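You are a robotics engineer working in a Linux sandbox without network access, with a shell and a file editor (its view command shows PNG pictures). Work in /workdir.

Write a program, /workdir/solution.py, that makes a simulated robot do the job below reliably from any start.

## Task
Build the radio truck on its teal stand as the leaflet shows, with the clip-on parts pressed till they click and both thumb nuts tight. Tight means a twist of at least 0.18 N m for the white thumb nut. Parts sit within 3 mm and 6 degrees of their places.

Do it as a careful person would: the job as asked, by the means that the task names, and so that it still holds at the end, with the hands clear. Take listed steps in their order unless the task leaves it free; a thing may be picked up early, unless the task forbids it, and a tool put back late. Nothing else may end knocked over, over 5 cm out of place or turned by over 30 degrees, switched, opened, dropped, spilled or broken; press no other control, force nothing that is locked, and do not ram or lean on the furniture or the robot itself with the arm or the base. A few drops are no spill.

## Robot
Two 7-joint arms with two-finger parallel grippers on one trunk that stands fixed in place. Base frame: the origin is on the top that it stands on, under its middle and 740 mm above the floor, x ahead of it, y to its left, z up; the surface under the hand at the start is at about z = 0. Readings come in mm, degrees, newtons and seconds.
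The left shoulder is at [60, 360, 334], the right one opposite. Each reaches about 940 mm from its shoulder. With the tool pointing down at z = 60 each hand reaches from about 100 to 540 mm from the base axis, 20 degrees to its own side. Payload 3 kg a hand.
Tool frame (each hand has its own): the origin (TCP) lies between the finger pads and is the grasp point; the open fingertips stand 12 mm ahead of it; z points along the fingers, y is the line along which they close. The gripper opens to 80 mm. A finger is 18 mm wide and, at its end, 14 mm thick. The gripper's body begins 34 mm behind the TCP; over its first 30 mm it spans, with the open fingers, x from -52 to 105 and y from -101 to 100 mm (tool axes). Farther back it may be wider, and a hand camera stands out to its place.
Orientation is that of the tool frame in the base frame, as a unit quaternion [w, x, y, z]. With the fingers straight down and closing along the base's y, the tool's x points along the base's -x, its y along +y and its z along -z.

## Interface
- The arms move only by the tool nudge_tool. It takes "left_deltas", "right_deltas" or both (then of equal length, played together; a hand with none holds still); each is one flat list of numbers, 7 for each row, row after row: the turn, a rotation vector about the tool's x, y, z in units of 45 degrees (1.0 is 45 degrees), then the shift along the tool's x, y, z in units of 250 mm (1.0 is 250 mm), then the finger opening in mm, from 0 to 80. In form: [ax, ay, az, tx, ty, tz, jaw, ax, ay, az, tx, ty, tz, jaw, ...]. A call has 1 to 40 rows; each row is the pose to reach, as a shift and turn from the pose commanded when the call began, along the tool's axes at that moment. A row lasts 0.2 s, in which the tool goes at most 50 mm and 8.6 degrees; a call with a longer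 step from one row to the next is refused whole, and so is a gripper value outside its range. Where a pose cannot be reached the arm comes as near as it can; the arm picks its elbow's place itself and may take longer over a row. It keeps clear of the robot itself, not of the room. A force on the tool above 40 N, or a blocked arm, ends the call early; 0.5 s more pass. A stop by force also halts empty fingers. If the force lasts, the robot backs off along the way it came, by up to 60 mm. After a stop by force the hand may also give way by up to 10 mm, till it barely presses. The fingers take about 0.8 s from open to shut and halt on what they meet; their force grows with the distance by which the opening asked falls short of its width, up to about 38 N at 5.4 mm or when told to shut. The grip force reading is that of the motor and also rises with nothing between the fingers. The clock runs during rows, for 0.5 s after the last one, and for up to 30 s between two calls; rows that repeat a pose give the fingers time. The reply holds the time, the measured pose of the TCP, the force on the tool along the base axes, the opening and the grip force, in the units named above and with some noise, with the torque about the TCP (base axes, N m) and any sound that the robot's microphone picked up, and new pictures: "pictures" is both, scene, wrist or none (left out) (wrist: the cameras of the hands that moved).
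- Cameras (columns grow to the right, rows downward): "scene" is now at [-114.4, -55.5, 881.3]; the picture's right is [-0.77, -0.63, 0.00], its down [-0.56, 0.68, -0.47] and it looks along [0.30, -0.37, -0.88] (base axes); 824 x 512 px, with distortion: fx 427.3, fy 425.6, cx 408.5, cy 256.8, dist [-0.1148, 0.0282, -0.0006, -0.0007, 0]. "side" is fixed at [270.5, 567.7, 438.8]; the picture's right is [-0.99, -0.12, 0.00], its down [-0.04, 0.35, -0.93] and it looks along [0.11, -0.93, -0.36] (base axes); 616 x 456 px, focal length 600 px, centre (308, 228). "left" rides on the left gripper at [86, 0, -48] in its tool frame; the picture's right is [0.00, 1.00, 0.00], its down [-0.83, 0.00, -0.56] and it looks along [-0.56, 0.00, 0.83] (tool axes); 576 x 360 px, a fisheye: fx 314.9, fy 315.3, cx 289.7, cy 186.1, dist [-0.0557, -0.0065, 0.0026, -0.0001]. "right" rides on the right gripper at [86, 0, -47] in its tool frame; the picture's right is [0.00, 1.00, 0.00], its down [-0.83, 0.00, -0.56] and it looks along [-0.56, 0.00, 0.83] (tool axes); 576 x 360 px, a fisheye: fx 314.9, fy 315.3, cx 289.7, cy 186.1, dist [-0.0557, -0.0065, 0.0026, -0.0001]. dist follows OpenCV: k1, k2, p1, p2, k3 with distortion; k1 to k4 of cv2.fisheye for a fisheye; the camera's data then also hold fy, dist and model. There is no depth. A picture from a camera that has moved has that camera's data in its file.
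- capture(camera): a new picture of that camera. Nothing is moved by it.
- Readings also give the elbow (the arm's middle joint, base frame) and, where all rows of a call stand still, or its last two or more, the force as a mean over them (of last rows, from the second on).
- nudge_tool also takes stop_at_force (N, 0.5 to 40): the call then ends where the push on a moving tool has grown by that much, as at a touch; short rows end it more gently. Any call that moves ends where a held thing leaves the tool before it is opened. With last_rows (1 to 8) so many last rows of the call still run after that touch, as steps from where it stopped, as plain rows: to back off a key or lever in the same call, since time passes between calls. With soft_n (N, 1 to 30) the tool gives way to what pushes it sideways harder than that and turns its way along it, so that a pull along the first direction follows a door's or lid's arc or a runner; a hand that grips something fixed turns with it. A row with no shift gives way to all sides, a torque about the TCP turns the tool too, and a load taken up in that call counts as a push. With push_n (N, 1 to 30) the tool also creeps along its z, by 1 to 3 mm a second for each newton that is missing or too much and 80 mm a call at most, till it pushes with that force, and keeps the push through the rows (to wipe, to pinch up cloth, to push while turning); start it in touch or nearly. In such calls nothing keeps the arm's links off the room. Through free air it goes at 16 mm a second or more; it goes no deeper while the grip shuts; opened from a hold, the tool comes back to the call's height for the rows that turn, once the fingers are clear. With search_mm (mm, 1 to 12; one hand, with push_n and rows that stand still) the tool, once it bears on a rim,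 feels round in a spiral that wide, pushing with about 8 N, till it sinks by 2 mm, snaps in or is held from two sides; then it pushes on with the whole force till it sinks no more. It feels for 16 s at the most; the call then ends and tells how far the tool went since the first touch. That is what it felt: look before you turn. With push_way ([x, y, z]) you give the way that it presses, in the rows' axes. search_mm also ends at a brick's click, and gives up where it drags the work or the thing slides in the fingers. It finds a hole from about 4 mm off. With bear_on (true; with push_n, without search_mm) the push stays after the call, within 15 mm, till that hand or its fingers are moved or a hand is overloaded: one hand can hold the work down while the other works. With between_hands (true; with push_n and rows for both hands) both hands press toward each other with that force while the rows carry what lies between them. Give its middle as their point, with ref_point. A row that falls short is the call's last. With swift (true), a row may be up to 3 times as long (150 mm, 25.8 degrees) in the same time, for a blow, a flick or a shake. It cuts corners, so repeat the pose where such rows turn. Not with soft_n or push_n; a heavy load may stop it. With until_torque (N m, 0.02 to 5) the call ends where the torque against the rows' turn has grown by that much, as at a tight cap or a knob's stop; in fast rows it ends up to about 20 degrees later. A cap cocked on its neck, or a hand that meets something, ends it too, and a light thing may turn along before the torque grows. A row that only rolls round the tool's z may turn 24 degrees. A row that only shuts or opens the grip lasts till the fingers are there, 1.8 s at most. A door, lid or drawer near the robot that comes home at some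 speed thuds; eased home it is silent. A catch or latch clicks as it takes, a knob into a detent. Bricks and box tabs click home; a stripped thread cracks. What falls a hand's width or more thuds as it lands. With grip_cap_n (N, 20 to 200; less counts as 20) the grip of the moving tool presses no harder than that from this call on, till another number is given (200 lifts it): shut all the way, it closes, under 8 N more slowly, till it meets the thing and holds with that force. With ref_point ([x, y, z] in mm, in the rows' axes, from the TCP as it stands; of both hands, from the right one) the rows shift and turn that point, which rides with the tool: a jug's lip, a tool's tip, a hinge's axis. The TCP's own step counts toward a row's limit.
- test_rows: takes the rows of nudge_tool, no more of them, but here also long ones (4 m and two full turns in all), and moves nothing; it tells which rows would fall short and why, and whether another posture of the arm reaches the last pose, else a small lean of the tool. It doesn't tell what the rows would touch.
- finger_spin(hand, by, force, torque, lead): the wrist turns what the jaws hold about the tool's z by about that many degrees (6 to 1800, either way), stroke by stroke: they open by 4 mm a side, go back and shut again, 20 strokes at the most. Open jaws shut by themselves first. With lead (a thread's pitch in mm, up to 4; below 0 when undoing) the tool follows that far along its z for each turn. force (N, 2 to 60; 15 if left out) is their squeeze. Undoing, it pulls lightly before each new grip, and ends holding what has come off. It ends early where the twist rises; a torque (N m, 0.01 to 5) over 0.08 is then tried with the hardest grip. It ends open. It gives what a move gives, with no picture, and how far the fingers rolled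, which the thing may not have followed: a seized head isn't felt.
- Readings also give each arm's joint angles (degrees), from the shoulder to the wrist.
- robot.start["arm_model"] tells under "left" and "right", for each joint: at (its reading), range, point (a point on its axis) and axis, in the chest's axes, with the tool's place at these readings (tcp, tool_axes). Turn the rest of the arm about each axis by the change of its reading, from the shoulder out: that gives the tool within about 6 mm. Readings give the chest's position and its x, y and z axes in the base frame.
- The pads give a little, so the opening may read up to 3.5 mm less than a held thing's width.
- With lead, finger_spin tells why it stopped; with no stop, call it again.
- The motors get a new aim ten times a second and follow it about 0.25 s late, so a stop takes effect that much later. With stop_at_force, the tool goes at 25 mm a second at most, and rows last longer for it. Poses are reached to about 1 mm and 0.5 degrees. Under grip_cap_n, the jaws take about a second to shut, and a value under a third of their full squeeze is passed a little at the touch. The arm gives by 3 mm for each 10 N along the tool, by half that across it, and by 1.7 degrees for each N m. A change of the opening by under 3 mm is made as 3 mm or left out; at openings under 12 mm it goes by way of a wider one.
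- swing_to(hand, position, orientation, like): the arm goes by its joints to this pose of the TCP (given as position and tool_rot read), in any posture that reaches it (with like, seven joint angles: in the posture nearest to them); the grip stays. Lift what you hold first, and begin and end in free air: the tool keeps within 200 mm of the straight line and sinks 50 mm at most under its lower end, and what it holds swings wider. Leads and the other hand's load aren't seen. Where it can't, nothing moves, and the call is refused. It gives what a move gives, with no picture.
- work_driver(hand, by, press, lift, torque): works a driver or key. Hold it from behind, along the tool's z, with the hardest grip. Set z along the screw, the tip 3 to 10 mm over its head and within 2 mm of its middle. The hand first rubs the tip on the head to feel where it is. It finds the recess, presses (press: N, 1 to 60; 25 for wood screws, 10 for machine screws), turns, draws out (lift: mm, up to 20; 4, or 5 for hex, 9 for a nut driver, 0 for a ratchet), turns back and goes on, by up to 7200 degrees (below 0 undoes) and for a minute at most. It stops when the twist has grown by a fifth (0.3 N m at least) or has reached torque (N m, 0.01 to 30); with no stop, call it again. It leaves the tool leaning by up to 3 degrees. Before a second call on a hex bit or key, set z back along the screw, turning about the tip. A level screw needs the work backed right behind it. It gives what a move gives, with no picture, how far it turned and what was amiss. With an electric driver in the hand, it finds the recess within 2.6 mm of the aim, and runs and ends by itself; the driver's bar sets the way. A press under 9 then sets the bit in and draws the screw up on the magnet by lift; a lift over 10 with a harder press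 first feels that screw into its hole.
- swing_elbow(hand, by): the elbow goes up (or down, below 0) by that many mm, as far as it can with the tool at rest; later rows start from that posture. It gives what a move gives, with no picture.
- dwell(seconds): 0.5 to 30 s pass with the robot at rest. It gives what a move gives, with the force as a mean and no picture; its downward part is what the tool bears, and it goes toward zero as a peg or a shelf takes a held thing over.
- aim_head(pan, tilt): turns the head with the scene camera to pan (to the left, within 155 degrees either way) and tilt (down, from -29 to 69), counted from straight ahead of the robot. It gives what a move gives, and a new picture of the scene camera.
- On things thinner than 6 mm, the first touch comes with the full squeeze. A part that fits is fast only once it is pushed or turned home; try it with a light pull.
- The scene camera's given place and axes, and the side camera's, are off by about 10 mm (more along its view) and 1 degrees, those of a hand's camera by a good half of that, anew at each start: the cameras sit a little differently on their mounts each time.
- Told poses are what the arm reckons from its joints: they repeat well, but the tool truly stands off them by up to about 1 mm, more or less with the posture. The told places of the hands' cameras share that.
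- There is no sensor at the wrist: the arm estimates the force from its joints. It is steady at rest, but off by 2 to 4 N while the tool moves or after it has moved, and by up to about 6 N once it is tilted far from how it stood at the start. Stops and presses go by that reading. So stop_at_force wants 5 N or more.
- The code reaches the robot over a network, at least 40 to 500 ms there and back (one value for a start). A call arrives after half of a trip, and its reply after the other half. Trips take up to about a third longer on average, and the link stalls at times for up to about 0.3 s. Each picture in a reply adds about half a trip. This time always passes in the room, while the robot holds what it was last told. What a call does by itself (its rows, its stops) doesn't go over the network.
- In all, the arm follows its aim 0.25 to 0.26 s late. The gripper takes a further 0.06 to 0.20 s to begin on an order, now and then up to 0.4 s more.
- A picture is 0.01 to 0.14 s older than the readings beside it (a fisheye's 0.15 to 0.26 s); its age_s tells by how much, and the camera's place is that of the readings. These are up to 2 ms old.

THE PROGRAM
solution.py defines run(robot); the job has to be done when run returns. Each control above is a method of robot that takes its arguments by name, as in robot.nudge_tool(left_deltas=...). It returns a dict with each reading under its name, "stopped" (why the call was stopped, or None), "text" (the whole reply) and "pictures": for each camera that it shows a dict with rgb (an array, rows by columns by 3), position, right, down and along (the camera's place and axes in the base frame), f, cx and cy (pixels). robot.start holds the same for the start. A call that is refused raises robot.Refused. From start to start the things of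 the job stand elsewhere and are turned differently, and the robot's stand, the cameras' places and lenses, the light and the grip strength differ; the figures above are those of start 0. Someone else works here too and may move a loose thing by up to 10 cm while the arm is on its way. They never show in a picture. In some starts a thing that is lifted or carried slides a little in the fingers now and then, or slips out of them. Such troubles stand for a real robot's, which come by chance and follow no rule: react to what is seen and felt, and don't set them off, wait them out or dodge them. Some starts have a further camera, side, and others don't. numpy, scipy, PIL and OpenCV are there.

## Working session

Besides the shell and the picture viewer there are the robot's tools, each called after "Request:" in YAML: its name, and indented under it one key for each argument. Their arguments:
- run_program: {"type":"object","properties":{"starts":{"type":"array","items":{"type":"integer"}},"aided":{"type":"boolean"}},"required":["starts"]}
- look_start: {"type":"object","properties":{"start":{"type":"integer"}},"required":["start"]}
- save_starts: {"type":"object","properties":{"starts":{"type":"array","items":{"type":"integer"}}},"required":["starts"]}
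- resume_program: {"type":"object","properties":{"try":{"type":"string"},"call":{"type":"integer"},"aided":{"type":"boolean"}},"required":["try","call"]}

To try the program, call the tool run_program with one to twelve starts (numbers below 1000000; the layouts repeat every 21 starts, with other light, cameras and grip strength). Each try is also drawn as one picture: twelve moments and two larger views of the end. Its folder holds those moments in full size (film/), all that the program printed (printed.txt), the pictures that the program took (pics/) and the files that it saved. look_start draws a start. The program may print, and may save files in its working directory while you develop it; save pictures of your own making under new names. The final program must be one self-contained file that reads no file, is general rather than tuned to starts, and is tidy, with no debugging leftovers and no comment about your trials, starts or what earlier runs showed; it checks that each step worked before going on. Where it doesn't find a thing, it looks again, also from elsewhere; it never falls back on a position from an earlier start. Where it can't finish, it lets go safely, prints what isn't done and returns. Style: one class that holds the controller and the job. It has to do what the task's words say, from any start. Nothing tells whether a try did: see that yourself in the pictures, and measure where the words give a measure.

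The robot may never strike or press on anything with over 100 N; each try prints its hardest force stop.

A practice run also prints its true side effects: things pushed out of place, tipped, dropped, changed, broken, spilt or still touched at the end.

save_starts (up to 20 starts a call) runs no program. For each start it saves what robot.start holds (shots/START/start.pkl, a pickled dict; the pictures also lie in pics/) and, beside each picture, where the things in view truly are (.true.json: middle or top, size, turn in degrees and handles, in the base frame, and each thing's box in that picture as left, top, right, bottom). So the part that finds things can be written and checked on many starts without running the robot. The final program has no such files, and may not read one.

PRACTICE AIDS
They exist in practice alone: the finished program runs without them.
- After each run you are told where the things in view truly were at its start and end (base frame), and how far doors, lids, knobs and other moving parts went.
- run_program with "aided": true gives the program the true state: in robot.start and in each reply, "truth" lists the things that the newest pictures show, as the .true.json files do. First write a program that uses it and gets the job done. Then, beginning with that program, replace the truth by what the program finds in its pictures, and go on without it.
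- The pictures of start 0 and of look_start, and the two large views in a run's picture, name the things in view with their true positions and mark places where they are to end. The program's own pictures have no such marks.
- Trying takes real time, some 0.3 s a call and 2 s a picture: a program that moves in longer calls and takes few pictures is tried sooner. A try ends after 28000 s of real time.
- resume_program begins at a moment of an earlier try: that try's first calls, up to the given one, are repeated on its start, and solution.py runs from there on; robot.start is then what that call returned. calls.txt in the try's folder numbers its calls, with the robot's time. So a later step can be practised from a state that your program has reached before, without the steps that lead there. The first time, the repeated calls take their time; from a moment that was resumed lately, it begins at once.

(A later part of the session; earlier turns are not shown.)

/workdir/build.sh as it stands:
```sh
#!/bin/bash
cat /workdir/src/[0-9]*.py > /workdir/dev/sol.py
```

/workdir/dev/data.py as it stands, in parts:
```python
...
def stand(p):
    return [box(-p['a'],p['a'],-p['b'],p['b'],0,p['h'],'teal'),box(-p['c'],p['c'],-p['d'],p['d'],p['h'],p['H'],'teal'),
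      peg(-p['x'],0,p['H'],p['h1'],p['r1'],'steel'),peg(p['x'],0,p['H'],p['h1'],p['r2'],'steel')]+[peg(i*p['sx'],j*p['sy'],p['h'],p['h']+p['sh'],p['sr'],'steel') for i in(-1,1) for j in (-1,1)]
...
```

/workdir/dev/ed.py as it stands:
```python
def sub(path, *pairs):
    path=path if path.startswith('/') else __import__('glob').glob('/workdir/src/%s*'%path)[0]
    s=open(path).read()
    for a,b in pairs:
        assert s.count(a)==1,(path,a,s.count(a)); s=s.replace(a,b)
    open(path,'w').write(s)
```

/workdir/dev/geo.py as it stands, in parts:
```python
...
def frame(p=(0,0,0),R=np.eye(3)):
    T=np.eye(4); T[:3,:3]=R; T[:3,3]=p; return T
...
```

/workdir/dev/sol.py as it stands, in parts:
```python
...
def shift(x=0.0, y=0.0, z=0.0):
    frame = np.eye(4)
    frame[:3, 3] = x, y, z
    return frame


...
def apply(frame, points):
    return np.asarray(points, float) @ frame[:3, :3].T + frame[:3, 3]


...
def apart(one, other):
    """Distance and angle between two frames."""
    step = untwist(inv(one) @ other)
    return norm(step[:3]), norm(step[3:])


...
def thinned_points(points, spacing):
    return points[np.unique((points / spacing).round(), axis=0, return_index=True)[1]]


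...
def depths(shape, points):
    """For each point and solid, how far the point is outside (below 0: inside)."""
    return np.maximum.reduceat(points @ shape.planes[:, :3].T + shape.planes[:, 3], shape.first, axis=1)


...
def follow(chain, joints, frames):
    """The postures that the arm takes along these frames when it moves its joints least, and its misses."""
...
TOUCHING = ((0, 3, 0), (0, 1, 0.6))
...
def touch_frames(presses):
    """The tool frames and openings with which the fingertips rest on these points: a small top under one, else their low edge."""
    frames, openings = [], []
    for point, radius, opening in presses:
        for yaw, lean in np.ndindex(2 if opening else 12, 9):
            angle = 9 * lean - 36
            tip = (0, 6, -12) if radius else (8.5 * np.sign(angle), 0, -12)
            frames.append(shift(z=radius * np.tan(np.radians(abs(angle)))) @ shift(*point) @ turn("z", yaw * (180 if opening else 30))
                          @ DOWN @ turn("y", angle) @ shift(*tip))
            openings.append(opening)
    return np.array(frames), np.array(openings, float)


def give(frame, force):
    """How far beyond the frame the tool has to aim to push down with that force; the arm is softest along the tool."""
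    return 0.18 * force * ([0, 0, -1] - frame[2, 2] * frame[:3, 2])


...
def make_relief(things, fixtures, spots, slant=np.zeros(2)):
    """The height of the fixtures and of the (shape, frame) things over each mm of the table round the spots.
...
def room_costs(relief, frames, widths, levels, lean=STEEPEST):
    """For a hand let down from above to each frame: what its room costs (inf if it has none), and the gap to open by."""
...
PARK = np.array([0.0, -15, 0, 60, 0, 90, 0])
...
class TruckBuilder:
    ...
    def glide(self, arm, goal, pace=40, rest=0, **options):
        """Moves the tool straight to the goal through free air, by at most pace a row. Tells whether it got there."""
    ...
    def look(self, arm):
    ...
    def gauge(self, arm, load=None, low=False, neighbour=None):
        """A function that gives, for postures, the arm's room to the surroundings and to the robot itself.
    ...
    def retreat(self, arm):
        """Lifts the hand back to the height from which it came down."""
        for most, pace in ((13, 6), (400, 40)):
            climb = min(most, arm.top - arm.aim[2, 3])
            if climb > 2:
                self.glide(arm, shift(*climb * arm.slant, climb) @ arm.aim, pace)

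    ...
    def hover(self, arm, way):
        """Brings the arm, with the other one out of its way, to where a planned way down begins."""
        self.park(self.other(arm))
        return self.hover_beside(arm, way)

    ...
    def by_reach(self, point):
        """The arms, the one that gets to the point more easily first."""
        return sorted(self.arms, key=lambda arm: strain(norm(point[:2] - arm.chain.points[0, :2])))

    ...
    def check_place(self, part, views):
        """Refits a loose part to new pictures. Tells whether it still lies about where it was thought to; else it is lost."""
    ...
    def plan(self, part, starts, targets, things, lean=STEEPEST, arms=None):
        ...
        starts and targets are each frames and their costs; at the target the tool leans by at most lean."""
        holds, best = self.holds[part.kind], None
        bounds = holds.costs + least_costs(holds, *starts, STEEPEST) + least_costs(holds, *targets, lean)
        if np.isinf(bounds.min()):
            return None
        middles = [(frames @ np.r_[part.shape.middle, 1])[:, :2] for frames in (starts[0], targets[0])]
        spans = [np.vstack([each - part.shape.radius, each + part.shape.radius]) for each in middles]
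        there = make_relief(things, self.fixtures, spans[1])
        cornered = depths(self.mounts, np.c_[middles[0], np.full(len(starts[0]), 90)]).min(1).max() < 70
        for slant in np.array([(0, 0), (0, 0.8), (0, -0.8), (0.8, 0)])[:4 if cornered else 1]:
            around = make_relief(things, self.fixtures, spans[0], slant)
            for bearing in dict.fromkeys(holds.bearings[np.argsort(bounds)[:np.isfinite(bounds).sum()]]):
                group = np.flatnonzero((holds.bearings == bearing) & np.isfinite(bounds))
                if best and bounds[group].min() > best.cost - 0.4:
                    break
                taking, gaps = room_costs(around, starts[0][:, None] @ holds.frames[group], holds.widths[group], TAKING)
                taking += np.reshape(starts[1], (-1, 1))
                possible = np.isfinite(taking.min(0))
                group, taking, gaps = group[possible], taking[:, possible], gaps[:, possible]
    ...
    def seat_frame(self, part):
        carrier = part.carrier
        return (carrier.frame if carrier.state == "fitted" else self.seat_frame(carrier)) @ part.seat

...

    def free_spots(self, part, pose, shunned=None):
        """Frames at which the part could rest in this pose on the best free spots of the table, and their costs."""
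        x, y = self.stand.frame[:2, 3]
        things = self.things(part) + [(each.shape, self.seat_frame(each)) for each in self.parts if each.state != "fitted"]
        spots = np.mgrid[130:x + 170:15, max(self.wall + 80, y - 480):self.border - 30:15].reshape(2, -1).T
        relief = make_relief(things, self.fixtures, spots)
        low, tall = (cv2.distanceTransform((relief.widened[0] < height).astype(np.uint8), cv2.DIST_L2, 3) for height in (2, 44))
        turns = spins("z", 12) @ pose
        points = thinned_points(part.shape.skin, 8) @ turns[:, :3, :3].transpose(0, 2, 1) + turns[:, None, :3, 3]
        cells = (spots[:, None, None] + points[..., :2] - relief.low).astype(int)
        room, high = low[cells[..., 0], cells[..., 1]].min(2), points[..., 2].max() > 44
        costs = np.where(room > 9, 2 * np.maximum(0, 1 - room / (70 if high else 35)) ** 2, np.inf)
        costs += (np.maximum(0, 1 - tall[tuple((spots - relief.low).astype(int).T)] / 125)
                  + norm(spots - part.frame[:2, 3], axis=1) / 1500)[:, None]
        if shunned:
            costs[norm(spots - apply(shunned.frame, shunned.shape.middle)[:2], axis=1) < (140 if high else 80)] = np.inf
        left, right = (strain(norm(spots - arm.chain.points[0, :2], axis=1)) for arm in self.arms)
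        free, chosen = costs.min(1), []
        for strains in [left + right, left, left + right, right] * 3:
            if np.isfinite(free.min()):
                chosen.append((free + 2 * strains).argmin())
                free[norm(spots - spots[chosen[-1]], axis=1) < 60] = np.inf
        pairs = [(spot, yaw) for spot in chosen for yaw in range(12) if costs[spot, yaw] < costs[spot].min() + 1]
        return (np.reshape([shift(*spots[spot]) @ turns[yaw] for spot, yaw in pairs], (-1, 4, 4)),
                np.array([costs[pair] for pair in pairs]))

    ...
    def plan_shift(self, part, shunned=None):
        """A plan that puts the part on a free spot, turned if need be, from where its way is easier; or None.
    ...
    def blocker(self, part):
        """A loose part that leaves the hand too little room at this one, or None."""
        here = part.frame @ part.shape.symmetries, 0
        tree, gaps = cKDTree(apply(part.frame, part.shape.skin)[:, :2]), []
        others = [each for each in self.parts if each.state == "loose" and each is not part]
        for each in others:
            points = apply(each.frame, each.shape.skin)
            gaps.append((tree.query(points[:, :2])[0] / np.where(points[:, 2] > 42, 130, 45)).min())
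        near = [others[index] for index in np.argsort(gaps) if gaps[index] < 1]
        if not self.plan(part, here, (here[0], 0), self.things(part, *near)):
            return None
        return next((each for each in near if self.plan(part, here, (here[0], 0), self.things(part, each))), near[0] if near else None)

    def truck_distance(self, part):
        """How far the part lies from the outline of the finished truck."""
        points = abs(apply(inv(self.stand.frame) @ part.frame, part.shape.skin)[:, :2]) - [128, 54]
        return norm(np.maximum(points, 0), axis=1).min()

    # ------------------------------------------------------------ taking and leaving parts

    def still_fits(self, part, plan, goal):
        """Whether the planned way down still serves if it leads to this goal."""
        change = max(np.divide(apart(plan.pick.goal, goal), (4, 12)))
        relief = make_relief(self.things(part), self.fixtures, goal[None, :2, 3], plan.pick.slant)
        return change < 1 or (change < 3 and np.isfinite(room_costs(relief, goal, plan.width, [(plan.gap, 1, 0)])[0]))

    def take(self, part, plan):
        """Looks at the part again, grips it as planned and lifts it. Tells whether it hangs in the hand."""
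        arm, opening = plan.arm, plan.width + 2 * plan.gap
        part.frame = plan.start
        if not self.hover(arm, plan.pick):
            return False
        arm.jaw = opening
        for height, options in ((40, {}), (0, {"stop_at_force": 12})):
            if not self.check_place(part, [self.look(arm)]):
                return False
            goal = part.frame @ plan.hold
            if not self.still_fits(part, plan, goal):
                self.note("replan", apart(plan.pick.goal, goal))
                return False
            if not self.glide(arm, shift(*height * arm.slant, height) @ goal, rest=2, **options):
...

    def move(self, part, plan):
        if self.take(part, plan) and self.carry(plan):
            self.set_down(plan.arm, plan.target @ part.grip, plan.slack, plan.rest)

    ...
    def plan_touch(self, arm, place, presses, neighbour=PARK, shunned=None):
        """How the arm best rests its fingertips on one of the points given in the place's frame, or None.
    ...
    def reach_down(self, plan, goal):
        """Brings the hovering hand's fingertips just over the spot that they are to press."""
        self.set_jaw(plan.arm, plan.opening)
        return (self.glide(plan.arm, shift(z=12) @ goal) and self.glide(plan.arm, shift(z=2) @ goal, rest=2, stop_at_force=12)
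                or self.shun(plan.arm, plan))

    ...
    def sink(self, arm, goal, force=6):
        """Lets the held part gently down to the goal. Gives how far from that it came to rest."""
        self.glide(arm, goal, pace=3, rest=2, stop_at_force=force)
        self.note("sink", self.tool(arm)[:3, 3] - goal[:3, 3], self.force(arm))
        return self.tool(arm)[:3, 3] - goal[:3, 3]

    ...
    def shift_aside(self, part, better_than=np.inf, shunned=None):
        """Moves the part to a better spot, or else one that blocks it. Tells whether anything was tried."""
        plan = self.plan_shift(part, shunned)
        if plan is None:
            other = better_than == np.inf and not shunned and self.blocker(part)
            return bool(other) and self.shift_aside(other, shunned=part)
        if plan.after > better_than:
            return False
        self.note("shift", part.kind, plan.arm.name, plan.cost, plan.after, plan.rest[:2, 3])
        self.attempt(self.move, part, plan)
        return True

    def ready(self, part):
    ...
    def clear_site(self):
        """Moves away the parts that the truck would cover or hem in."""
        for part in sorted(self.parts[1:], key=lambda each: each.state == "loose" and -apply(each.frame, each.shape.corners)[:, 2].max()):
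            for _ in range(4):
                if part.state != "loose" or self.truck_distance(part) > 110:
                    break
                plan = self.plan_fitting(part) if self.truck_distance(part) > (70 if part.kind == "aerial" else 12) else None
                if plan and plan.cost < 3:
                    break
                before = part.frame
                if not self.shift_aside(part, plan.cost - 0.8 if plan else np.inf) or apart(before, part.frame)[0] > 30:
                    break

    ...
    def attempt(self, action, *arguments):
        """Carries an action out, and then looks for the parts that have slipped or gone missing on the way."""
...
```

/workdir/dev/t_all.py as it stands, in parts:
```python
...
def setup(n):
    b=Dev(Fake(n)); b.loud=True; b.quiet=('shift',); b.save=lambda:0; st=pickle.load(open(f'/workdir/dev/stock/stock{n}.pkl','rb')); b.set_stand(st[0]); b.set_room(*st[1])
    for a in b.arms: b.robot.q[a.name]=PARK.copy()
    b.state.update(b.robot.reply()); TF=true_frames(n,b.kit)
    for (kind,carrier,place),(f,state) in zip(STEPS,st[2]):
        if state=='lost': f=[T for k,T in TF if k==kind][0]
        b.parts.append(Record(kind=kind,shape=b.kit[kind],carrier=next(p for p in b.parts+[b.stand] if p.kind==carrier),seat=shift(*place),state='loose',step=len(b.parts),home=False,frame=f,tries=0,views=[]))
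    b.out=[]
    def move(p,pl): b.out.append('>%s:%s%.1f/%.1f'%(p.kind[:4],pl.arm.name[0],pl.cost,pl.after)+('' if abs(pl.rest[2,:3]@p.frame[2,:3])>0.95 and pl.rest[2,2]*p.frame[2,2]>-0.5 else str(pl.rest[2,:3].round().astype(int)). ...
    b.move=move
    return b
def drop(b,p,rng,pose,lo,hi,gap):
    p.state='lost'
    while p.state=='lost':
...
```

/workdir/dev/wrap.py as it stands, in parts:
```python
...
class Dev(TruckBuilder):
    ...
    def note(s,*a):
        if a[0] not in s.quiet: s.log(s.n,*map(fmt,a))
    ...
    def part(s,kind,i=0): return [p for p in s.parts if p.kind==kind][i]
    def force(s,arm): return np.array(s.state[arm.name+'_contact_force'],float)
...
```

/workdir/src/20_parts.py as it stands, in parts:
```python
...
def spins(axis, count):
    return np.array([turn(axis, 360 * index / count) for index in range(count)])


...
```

View /workdir/m1.png

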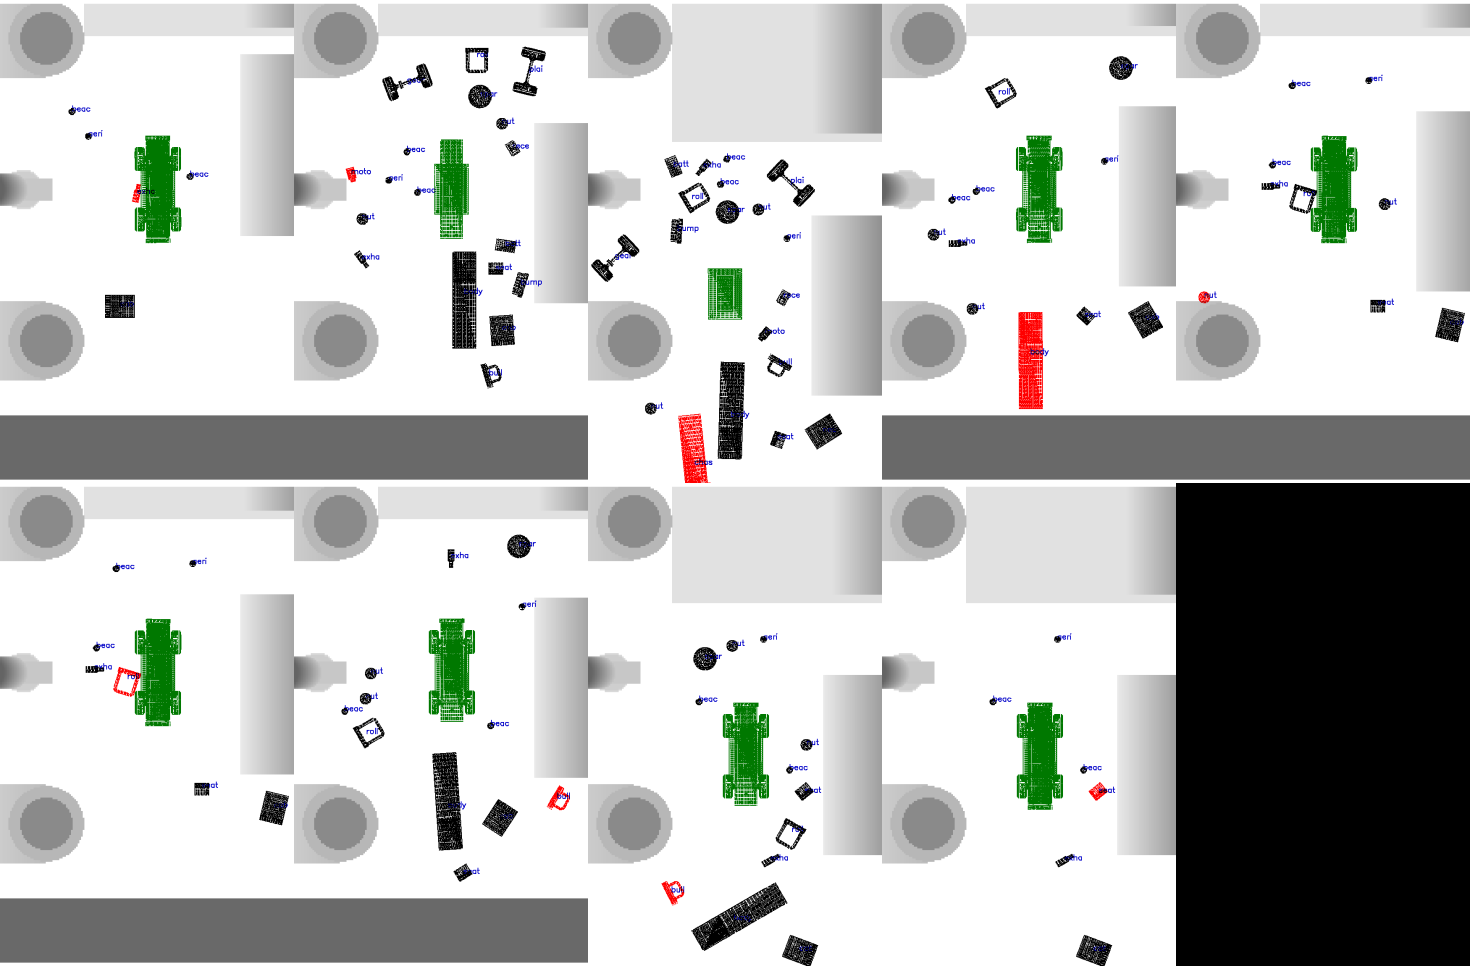

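```bash
cd /workdir && cat src/75_seat.py
```

```text
    # ------------------------------------------------------------ pressing

    def plan_touch(self, arm, place, presses, neighbour=PARK, shunned=None):
        """How the arm best rests its fingertips on one of the points given in the place's frame, or None.

        If a point is shunned, the hand leaves room round it for the other one."""
        frames, openings = touch_frames(presses)
        frames = place @ frames
        relief = make_relief(self.things(), self.fixtures, frames[:, :2, 3])
        costs = room_costs(relief, shift(z=3) @ frames, openings, TOUCHING)[0]
        if shunned is not None:
            points = PALM @ frames[:, :3, :3].transpose(0, 2, 1) + frames[:, None, :3, 3]
            wrists = frames[:, :3, 3] - 207 * frames[:, :3, 2]
            costs += (np.maximum(0, 90 - norm(points[..., :2] - shunned[:2], axis=2).min(1))
                      + np.maximum(0, 175 - norm(wrists[:, :2] - shunned[:2], axis=1)) / 3) / 30
        plan = self.approach(arm, frames, costs, neighbour=neighbour)
        if plan:
            plan.arm, plan.frame, plan.opening = arm, inv(place) @ plan.goal, openings[plan.index]
        return plan

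    def far_post(self, part):
        return (-90 * np.sign(part.seat[0, 3]), 0, 65.2), 3, 0

    def plan_steadying(self, part, arm, posture):
        """How the other hand holds the far end of the chassis down while the arm stands in this posture."""
        return self.plan_touch(self.other(arm), part.carrier.frame, [self.far_post(part)], posture)

    def reach_down(self, plan, goal):
        """Brings the hovering hand's fingertips just over the spot that they are to press."""
        self.set_jaw(plan.arm, plan.opening)
        return (self.glide(plan.arm, shift(z=12) @ goal) and self.glide(plan.arm, shift(z=2) @ goal, rest=2, stop_at_force=12)
                or self.shun(plan.arm, plan))

    def steady(self, part, arm):
        """Rests the other hand on the far post if pressing the part would tip the chassis.

        Gives the (arm, frame) pairs that are to push along with the arm, or None if the other hand can't get there."""
        if part.kind not in OUTBOARD:
            return []
        plan = self.plan_steadying(part, arm, self.joints(arm))
        self.note("steady", plan and plan.cost)
        if plan and self.hover_beside(plan.arm, plan) and self.reach_down(plan, plan.goal):
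            return [(plan.arm, plan.goal)]
        return None

    def push(self, hands, force):
        """Pushes each (arm, frame) down with about that force, and eases off."""
        shares = np.r_[np.linspace(0.15, 1, 7), 1, 1]
        self.play([(arm, [shift(*share * give(goal, force)) @ goal for share in shares]) for arm, goal in hands],
                  stop_at_force=min(force + 8, 39))
        self.note("pushed", *[x for arm, goal in hands for x in (self.tool(arm)[:3, 3] - goal[:3, 3], self.force(arm)[2])])
        self.play([(arm, list(between(arm.aim, shift(z=0.5) @ goal, (0.3, 0.6, 1, 1)))) for arm, goal in hands])

    def peck(self, arm, goal, helpers):
        """Lifts the held part off the studs and winds it lightly down toward the goal. Gives how far above that it bears."""
        shares = np.r_[np.arange(1, 15) / 14, 1, 1]
        heights = np.r_[7, 7, 7, 7, 4.7 - 4.5 * shares]
        circles = np.r_[np.zeros(4), 0.8 * (1 - shares ** 2) * np.exp(16j * shares)]
        frames = [shift(step.real, step.imag, height) @ goal for step, height in zip(circles, heights)]
        frames[:2] = [shift(z=goal[2, 3] + 7 - arm.aim[2, 3]) @ arm.aim] * 2
        along = [(helper, [shift(z=0.35 * (min(height, 5) - 3)) @ rest for height in heights]) for helper, rest in helpers]
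        self.play([(arm, frames)] + along, stop_at_force=22)
        return self.tool(arm)[2, 3] - goal[2, 3]

    def clip(self, part, arm, goal, again):
        """Feels for the studs with the held part till it sinks onto them, and presses it on. Tells whether it was pressed.

        The first time, the expected height of the studs is trusted; again, only what is felt."""
        clicks, helpers, top = self.clicks(), self.steady(part, arm), -np.inf if again else STUD
        if helpers is not None or part.kind not in OVERHANGING:
            heights = []
            for place in peck_places():
                height = self.peck(arm, shift(*place) @ goal, helpers or [])
                top = max(top, height)
                heights.append(height)
                if height < top - 1.4 or self.clicks() > clicks:
                    break
            self.note("pecks", heights, "at", place @ goal[:3, :3], (self.tool(arm)[:3, 3] - goal[:3, 3]) * [1, 1, 0] @ goal[:3, :3])
        if helpers is not None:
            self.push([(arm, shift(*self.tool(arm)[:3, 3] - goal[:3, 3]) @ goal)] + helpers, 30 if again else 24)
        self.park(self.other(arm))
        part.home = self.clicks() > clicks
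        return helpers is not None

    def plan_thumbing(self, part):
        plans = []
        for arm in self.arms:
            post = apply(part.carrier.frame, self.far_post(part)[0]) if part.kind in OUTBOARD else None
            plan = self.plan_touch(arm, part.frame, PRESSES[part.kind], shunned=post)
            if plan and post is not None:
                helper = self.plan_steadying(part, arm, plan.posture)
                plan.cost += helper.cost if helper else np.inf
            plans += [plan] if plan and np.isfinite(plan.cost) else []
        return min(plans, key=lambda plan: plan.cost, default=None)

    def thumb(self, part):
        """Presses a part that rests on its seat home with the fingertips; if it does not click, it is to be taken off again."""
        plan, clicks = self.plan_thumbing(part), self.clicks()
        if plan and self.hover(plan.arm, plan):
            self.note("thumb", part.kind, plan.arm.name, plan.cost, untwist(plan.frame @ inv(DOWN)), plan.opening)
            goal = self.locate(part, [self.look(plan.arm)]) @ plan.frame
            helpers = self.steady(part, plan.arm) if self.reach_down(plan, goal) else None
            for force in (24, 32):
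                if helpers is not None and self.clicks() == clicks:
                    self.push([(plan.arm, goal)] + helpers, force)
            self.park(self.other(plan.arm))
            self.retreat(plan.arm)
        part.home = self.clicks() > clicks
        if not part.home:
            part.state = "loose"

    # ------------------------------------------------------------ seating parts

    def preview(self, part, plan):
        """Pictures of the seat taken with the empty hand from where it will bring the part, which would hide it."""
        arm, views = plan.arm, []
        if part.kind in HIDING and self.hover(arm, plan.place):
            arm.jaw = plan.width + 2 * plan.slack
            for height in (60, 30, 15):
                self.glide(arm, shift(z=height + ENTRIES.get(part.kind, 4)) @ plan.place.goal)
                views.append(self.look(arm))
        return views

    def align(self, arm, heights, views):
        """Brings the held part down over its seat in stages, looking at both. Gives the seat as it was seen, or None."""
        part = arm.load
        for stage, height in enumerate(heights):
            views += [self.check_grip(arm)] if stage else []
            seat = self.locate(part, views)
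            if not self.glide(arm, shift(z=height) @ seat @ part.grip, rest=2, **{"stop_at_force": 10} if height < 20 else {}):
                return None
        return seat

    def sink(self, arm, goal, force=6):
        """Lets the held part gently down to the goal. Gives how far from that it came to rest."""
        self.glide(arm, goal, pace=3, rest=2, stop_at_force=force)
        self.note("sink", self.tool(arm)[:3, 3] - goal[:3, 3], self.force(arm))
        return self.tool(arm)[:3, 3] - goal[:3, 3]

    def lower(self, arm, seat, height):
        """Lets the held part down to this height over its seat, circling if it catches at the entry. Tells whether it got there."""
        part, entry = arm.load, ENTRIES[arm.load.kind]
        held, first = seat @ part.grip, max(height, entry - 5)
        for radius in (1.5, 2.8, 0):
            x, y, caught = self.sink(arm, shift(z=first) @ held)
            free = caught < (2.6 if first < 3 else 1.5)
            if free and not (first > 3 and self.tipped(part, seat, self.look(arm))):
                goal = shift(0.7 * x, 0.7 * y, height) @ held
                return first == height or any(self.sink(arm, goal, force)[2] < most for force, most in ((6, 1.5), (9, 3.5)))
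            if radius:
                level = (entry if free else first + caught) - 1.3
                self.play([(arm, [shift(z=level) @ step @ held for step in spiral(radius)])], stop_at_force=15)
        return False

    def tighten(self, arm, part, seat):
        """Spins the nut, which is between the fingers on its thread, down till it is tight."""
        arm.load, part.frame, part.state, turns = None, self.seat_frame(part), "fitted", 0
        rise = arm.aim[2, 3] - (seat @ part.grip)[2, 3]
        for torque in (0.25, 0.25, 0.25, 0.25, 0.2):
            reply = self.call("finger_spin", hand=arm.name, by=720, force=20, torque=torque, lead=PITCH)
            arm.aim, arm.jaw = self.tool(arm), self.state[arm.name + "_gripper_width"]
            turns += reply.get("fingers rolled", 0) / 360
            self.note("spin", turns, untwist(inv(seat) @ arm.aim)[:3])
            if reply["stopped"]:
                part.home = "twist" in reply["stopped"]
                break
            centre = apply(seat, part.grip[:3, 3]) + [0, 0, max(0, rise - turns * PITCH)]
            self.glide(arm, shift(*centre - arm.aim[:3, 3]) @ arm.aim, rest=2)
        self.set_jaw(arm, part.width + 14)
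        self.retreat(arm)

    def retighten(self, part):
        """Takes hold of a nut that is on its post but not yet tight, and spins it on."""
        plan = self.plan_fitting(part)
        if plan and self.hover(plan.arm, plan.place):
            seat, part.grip = self.locate(part, [self.look(plan.arm)]), inv(part.frame) @ plan.place.goal
            self.set_jaw(plan.arm, plan.width + 14)
            if self.glide(plan.arm, shift(z=1.5) @ seat @ part.grip, rest=2, stop_at_force=10):
                self.tighten(plan.arm, part, seat)
                self.inspect(part, [self.look(plan.arm)])

    def deliver(self, part, plan, views):
        """Carries the held part to its place, seats it, presses or screws it home if it can, and lets go."""
        arm, entry, view = plan.arm, ENTRIES.get(part.kind, 4), self.carry(plan)
        if not view:
            return None
        views.append(view)
        part.grip = part.shape.symmetries[plan.place.index] @ part.grip
        for again in (False, True, True):
            seat = self.align(arm, (entry + 25, entry + 7, entry + 3)[2 * again:], views)
            if seat is None:
                break
            if part.kind in CLIPPED:
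                pressed = self.clip(part, arm, seat @ part.grip, again)
                seated = part.home or (part.kind not in OVERHANGING and (again or not pressed))
                if not (pressed or seated):
                    break
            else:
                seated = self.lower(arm, seat, THREAD if part.kind == "nut" else 2 if part.kind in AXLES else 0)
            if seated:
                if part.kind == "nut":
                    self.tighten(arm, part, seat)
                else:
                    self.let_go(arm, plan.slack, "fitted", self.seat_frame(part))
                return (part.home and part.kind in CLIPPED) or self.inspect(part, [self.look(arm)])
            self.glide(arm, shift(z=entry + 7) @ seat @ part.grip, pace=6)
            views.append(self.check_grip(arm, knocked=True))
        self.shun(arm, plan.place)
        return self.put_back(plan)
```

```bash
cd /workdir && cat > /tmp/e1.py <<'E'
from ed import sub
sub('45_',('''np.ndindex(2 if opening else 12, 9):
            angle = 9 * lean - 36
''','''np.ndindex(2 if opening else 12, 11):
            angle = 9 * lean - 45
'''))
sub('60_',('''        cornered = depths(self.mounts, np.c_[middles[0], np.full(len(starts[0]), 90)]).min(1).max() < 70
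        for slant in np.array([(0, 0), (0, 0.8), (0, -0.8), (0.8, 0)])[:4 if cornered else 1]:
''','''        slants, corners = np.array([(0, 0), (0, 0.8), (0, -0.8), (0.8, 0)]), apply(starts[0][0], part.shape.corners)[:, :2]
        rooms = [depths(self.fixtures, np.c_[corners + 50 * slant, np.full(len(corners), 90)]).min() for slant in slants]
        for slant in slants[(rooms >= rooms[0]) & ((rooms[0] < 60) | ~slants.any(1))]:
'''),
('''    def free_spots(self, part, pose, shunned=None):
        """Frames at which the part could rest in this pose on the best free spots of the table, and their costs."""
        x, y = self.stand.frame[:2, 3]
        things = self.things(part) + [(each.shape, self.seat_frame(each)) for each in self.parts if each.state != "fitted"]
        spots = np.mgrid[130:x + 170:15, max(self.wall + 80, y - 480):self.border - 30:15].reshape(2, -1).T
        relief = make_relief(things, self.fixtures, spots)
        low, tall = (cv2.distanceTransform((relief.widened[0] < height).astype(np.uint8), cv2.DIST_L2, 3) for height in (2, 44))
        turns = spins("z", 12) @ pose
        points = thinned_points(part.shape.skin, 8) @ turns[:, :3, :3].transpose(0, 2, 1) + turns[:, None, :3, 3]
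        cells = (spots[:, None, None] + points[..., :2] - relief.low).astype(int)
        room, high = low[cells[..., 0], cells[..., 1]].min(2), points[..., 2].max() > 44
        costs = np.where(room > 9, 2 * np.maximum(0, 1 - room / (70 if high else 35)) ** 2, np.inf)
        costs += (np.maximum(0, 1 - tall[tuple((spots - relief.low).astype(int).T)] / 125)
                  + norm(spots - part.frame[:2, 3], axis=1) / 1500)[:, None]
        if shunned:
            costs[norm(spots - apply(shunned.frame, shunned.shape.middle)[:2], axis=1) < (140 if high else 80)] = np.inf
''','''    def spot_costs(self, part, spots, turns):
        """For each spot of the table and each of the part's frames about it, how hemmed in it would lie there, and its room."""
        things = self.things(part) + [(each.shape, self.seat_frame(each)) for each in self.parts if each.state != "fitted"]
        relief = make_relief(things, self.fixtures, spots)
        low, tall = (cv2.distanceTransform((relief.widened[0] < height).astype(np.uint8), cv2.DIST_L2, 3) for height in (2, 44))
        points = thinned_points(part.shape.skin, 8) @ turns[:, :3, :3].transpose(0, 2, 1) + turns[:, None, :3, 3]
        cells = (spots[:, None, None] + points[..., :2] - relief.low).astype(int)
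        room = low[cells[..., 0], cells[..., 1]].min(2)
        costs = np.maximum(0, 1 - tall[tuple((spots - relief.low).astype(int).T)] / 125) + norm(spots - part.frame[:2, 3], axis=1) / 1500
        return costs[:, None] + 2 * np.maximum(0, 1 - room / (70 if points[..., 2].max() > 44 else 35)) ** 2, room

    def free_spots(self, part, pose, shunned=None):
        """Frames at which the part could rest in this pose on the best free spots of the table, and their costs."""
        (x, y), turns = self.stand.frame[:2, 3], spins("z", 12) @ pose
        spots = np.mgrid[130:x + 170:15, max(self.wall + 80, y - 480):self.border - 30:15].reshape(2, -1).T
        costs, room = self.spot_costs(part, spots, turns)
        costs[room < 10] = np.inf
        if shunned:
            high = apply(pose, part.shape.corners)[:, 2].max() > 44
            costs[cdist(spots, apply(shunned.frame, shunned.shape.corners)[:, :2]).min(1) < (130 if high else 65)] = np.inf
'''),
('''        near = [others[index] for index in np.argsort(gaps) if gaps[index] < 1]
        if not self.plan(part, here, (here[0], 0), self.things(part, *near)):
            return None
        return next((each for each in near if self.plan(part, here, (here[0], 0), self.things(part, each))), near[0] if near else None)
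''','''        near = [others[index] for index in np.argsort(gaps) if gaps[index] < 1]
        for count in range(len(near) + 1):
            if self.plan(part, here, (here[0], 0), self.things(part, *near[:count])):
                return near[count - 1] if count else None
        return None

    def plan_drag(self, part):
        """How the fingertips, resting on a part, can draw it along the table to where it has more room; or None."""
        skin, centre = apply(part.frame, part.shape.skin), apply(part.frame, part.shape.centre) * [1, 1, 0]
        tops = skin[np.argsort(-skin[:, 2])]
        tops = tops[np.unique(((tops - centre)[:, :2] * 3 / part.shape.radius).round(), axis=0, return_index=True)[1]]
        steps = spins("z", 24)[:, None, :3, 0] * np.arange(0, 97, 6)[:, None]
        frames, swept = np.array([[shift(*step) for step in line] for line in steps]), steps[:, :, None] + thinned_points(skin, 5)
        tree = cKDTree(np.vstack([apply(frame, shape.skin) for shape, frame in self.things(part)]))
        gaps = np.minimum(tree.query(swept)[0], depths(self.fixtures, swept.reshape(-1, 3)).min(1).reshape(swept.shape[:3])).min(2)
        spots = (centre + steps)[..., :2].reshape(-1, 2)
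        costs = self.spot_costs(part, spots, (shift(*-centre) @ part.frame)[None])[0].reshape(gaps.shape)
        relief = make_relief(self.things(part), self.fixtures, spots)
        for points in np.split(tops[np.argsort(norm(tops - centre, axis=1))], (2, 8, 20))[:3]:
            for arm in self.by_reach(centre) if len(points) else ():
                plan = self.plan_touch(arm, np.eye(4), [(point, 0, 0) for point in points])
                if plan:
                    free = np.isfinite(room_costs(relief, frames @ plan.goal, 0, TOUCHING)[0]) & (gaps > min(gaps[0, 0] - 1, 5))
                    for line, fine in zip(frames, free):
                        joints, miss = follow(arm.chain, plan.posture, line @ plan.goal)
                        fine &= (miss < 0.5) & (np.minimum(*self.gauge(arm, None, True, PARK)(joints)) > 6)
                    gains = (costs[0, 0] - costs) * np.cumprod(free, 1)
                    if gains.max() > 0.15:
                        plan.step = frames.reshape(-1, 4, 4)[gains.argmax()]
                        return plan
        return None
'''))
sub('70_',('''    def move(self, part, plan):''','''    def drag(self, part, plan):
        """Rests the fingertips on the part and draws it along the table. It may turn or lag, so it then counts as lost."""
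        arm = plan.arm
        if self.hover(arm, plan) and self.check_place(part, [self.look(arm)]) and self.reach_down(plan, plan.goal):
            self.sink(arm, shift(z=-4) @ plan.goal)
            start = shift(*give(arm.aim, 7)) @ arm.aim
            self.glide(arm, start, rest=1)
            self.note("drag", part.kind, plan.step[:2, 3], self.force(arm))
            self.glide(arm, plan.step @ start, pace=5, stop_at_force=20)
            self.note("dragged", arm.aim[:3, 3] - start[:3, 3], self.force(arm))
            part.frame, part.state = shift(*(arm.aim - start)[:2, 3]) @ part.frame, "lost"
        self.retreat(arm)

    def move(self, part, plan):'''))
sub('80_',('''        """Moves the part to a better spot, or else one that blocks it. Tells whether anything was tried."""
        plan = self.plan_shift(part, shunned)
        if plan is None:
            other = better_than == np.inf and not shunned and self.blocker(part)
            return bool(other) and self.shift_aside(other, shunned=part)
        if plan.after > better_than:
            return False
        self.note("shift", part.kind, plan.arm.name, plan.cost, plan.after, plan.rest[:2, 3])
        self.attempt(self.move, part, plan)
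        return True
''','''        """Moves the part to a better spot, or else one that blocks it, or else drags it. Tells whether anything was tried."""
        plan, action = self.plan_shift(part, shunned), self.move
        if plan is None and better_than == np.inf:
            other = not shunned and self.blocker(part)
            if other and self.shift_aside(other, shunned=part):
                return True
            plan, action = self.plan_drag(part), self.drag
        elif plan and plan.after > better_than:
            return False
        if plan:
            self.note("shift", part.kind, plan.arm.name, plan.cost, *((plan.after, plan.rest[:2, 3]) if action == self.move else ()))
            self.attempt(action, part, plan)
        return bool(plan)
'''),
('''                if not self.shift_aside(part, plan.cost - 0.8 if plan else np.inf) or apart(before, part.frame)[0] > 30:
''','''                if not self.shift_aside(part, plan.cost - 0.8 if plan else np.inf) or (plan and apart(before, part.frame)[0] > 30):
'''))
sub('/workdir/dev/t_all.py',("    b.move=move\n","""    b.move=move
    def drag(p,pl): b.out.append('DRAG:%s:%s%.1f%s'%(p.kind[:4],pl.arm.name[0],pl.cost,pl.step[:2,3].round())); p.frame=pl.step@p.frame
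    b.drag=drag
"""))
E
./py /tmp/e1.py; ./build.sh; cd dev;  rm -f /tmp/fail*; (../py t_all.py 2 3 6 8 2>&1 | cut -c1-330 > /tmp/a.txt &  ../py t_all.py 10 11 16 2>&1 | cut -c1-330 > /tmp/b.txt; wait); cat /tmp/a.txt /tmp/b.txt
```

```text
2 [325.51  -0.18] 41s 604MB >plai:r0.6/0.0 >cab:l1.2/0.5 DRAG:exha:l0.1[-29.   8.] >exha:l1.3/2.4 (13s) >bull:l0.8/2.6 ROLL =XX >exha:l1.0/2.4
3 [324.48   0.05] 43s 604MB >aeri:r0.6/0.3 >body:l1.1/0.4 >seat:r1.2/0.4 >roll:r1.9/4.1 >nut:r0.5/0.1 (10s) MOTOR=XX >cab:l0.5/0.3 >bump:r0.4/1.2 BULL =r3.6 >nut:l1.8/0.1 ROLL =l3.9 >exha:l1.5/2.4
6 [ 275.95 -249.56] 74s 604MB >bull:r1.0/2.8 >roll:r1.3/3.6 >rece:l1.6/0.8 >beac:l2.5/0.5 >beac:l0.9/0.7 >nut:l2.8/1.3 (18s) >chas:r2.9/2.9 CHASS=r2.9 >batt:l2.4/0.8 BULL =r2.7 >nut:r2.6/1.3 >roll:l0.6/3.6 ROLL =r3.6 >exha:r0.8/2.5 EXHAU=r2.7 >cab:r0.4/0.4
8 [324.04  -0.11] 37s 604MB >bull:r0.7/2.1 >roll:r0.8/3.8 >rece:l0.6/0.5 >exha:l1.4/2.4 >bump:l0.8/1.0 (10s) >moto:r1.9/1.5 >nut:l2.1/0.2 ROLL =r3.8 EXHAU=l2.7 >cab:r4.6/0.2
10 [325.71  -0.72] 50s 667MB >plai:l0.3/0.0 >seat:l0.6/0.1 >bull:r0.3/2.5 DRAG:roll:l0.1[-46.  12.] >roll:r1.6/4.2 >exha:r1.2/2.7 (16s) >chas:l6.8/0.5 >moto:r0.8/1.5 >rece:r2.3/0.4 >bump:l1.1/1.2 NUT=XX ROLL =r3.8 >exha:l1.4/2.7 EXHAU=l2.7
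11 [325.52   0.26] 55s 667MB >plai:r0.3/0.2 >moto:l0.2/1.5 >roll:l1.5/3.8 >rece:r0.6/0.4 (15s) >bump:r1.1/1.1 DRAG:bull:r0.2[ 22. -81.] >bull:r0.7/2.6 BULL =r2.6 >nut:l1.6/0.3 >nut:l1.9/0.2 >roll:l1.5/3.8 ROLL =r3.8 >seat:r2.6/0.3 EXHAU=l2.7
16 [ 325.5 -199.8] 66s 667MB >plai:r0.6/0.4 >body:r1.0/0.9 DRAG:seat:r0.0[-25. -93.] >moto:l0.4/1.5 >roll:l1.5/5.3 >roll:l2.7/3.9 >rece:l2.5/0.7 >exha:r2.0/2.5 (19s) >chas:r8.2/0.8 DRAG:bull:r1.0[  6. -23.] >bull:r3.7/5.4 BULL =r2.5(26s) ROLL =r3.9 >cab:r1.6/0.1
```

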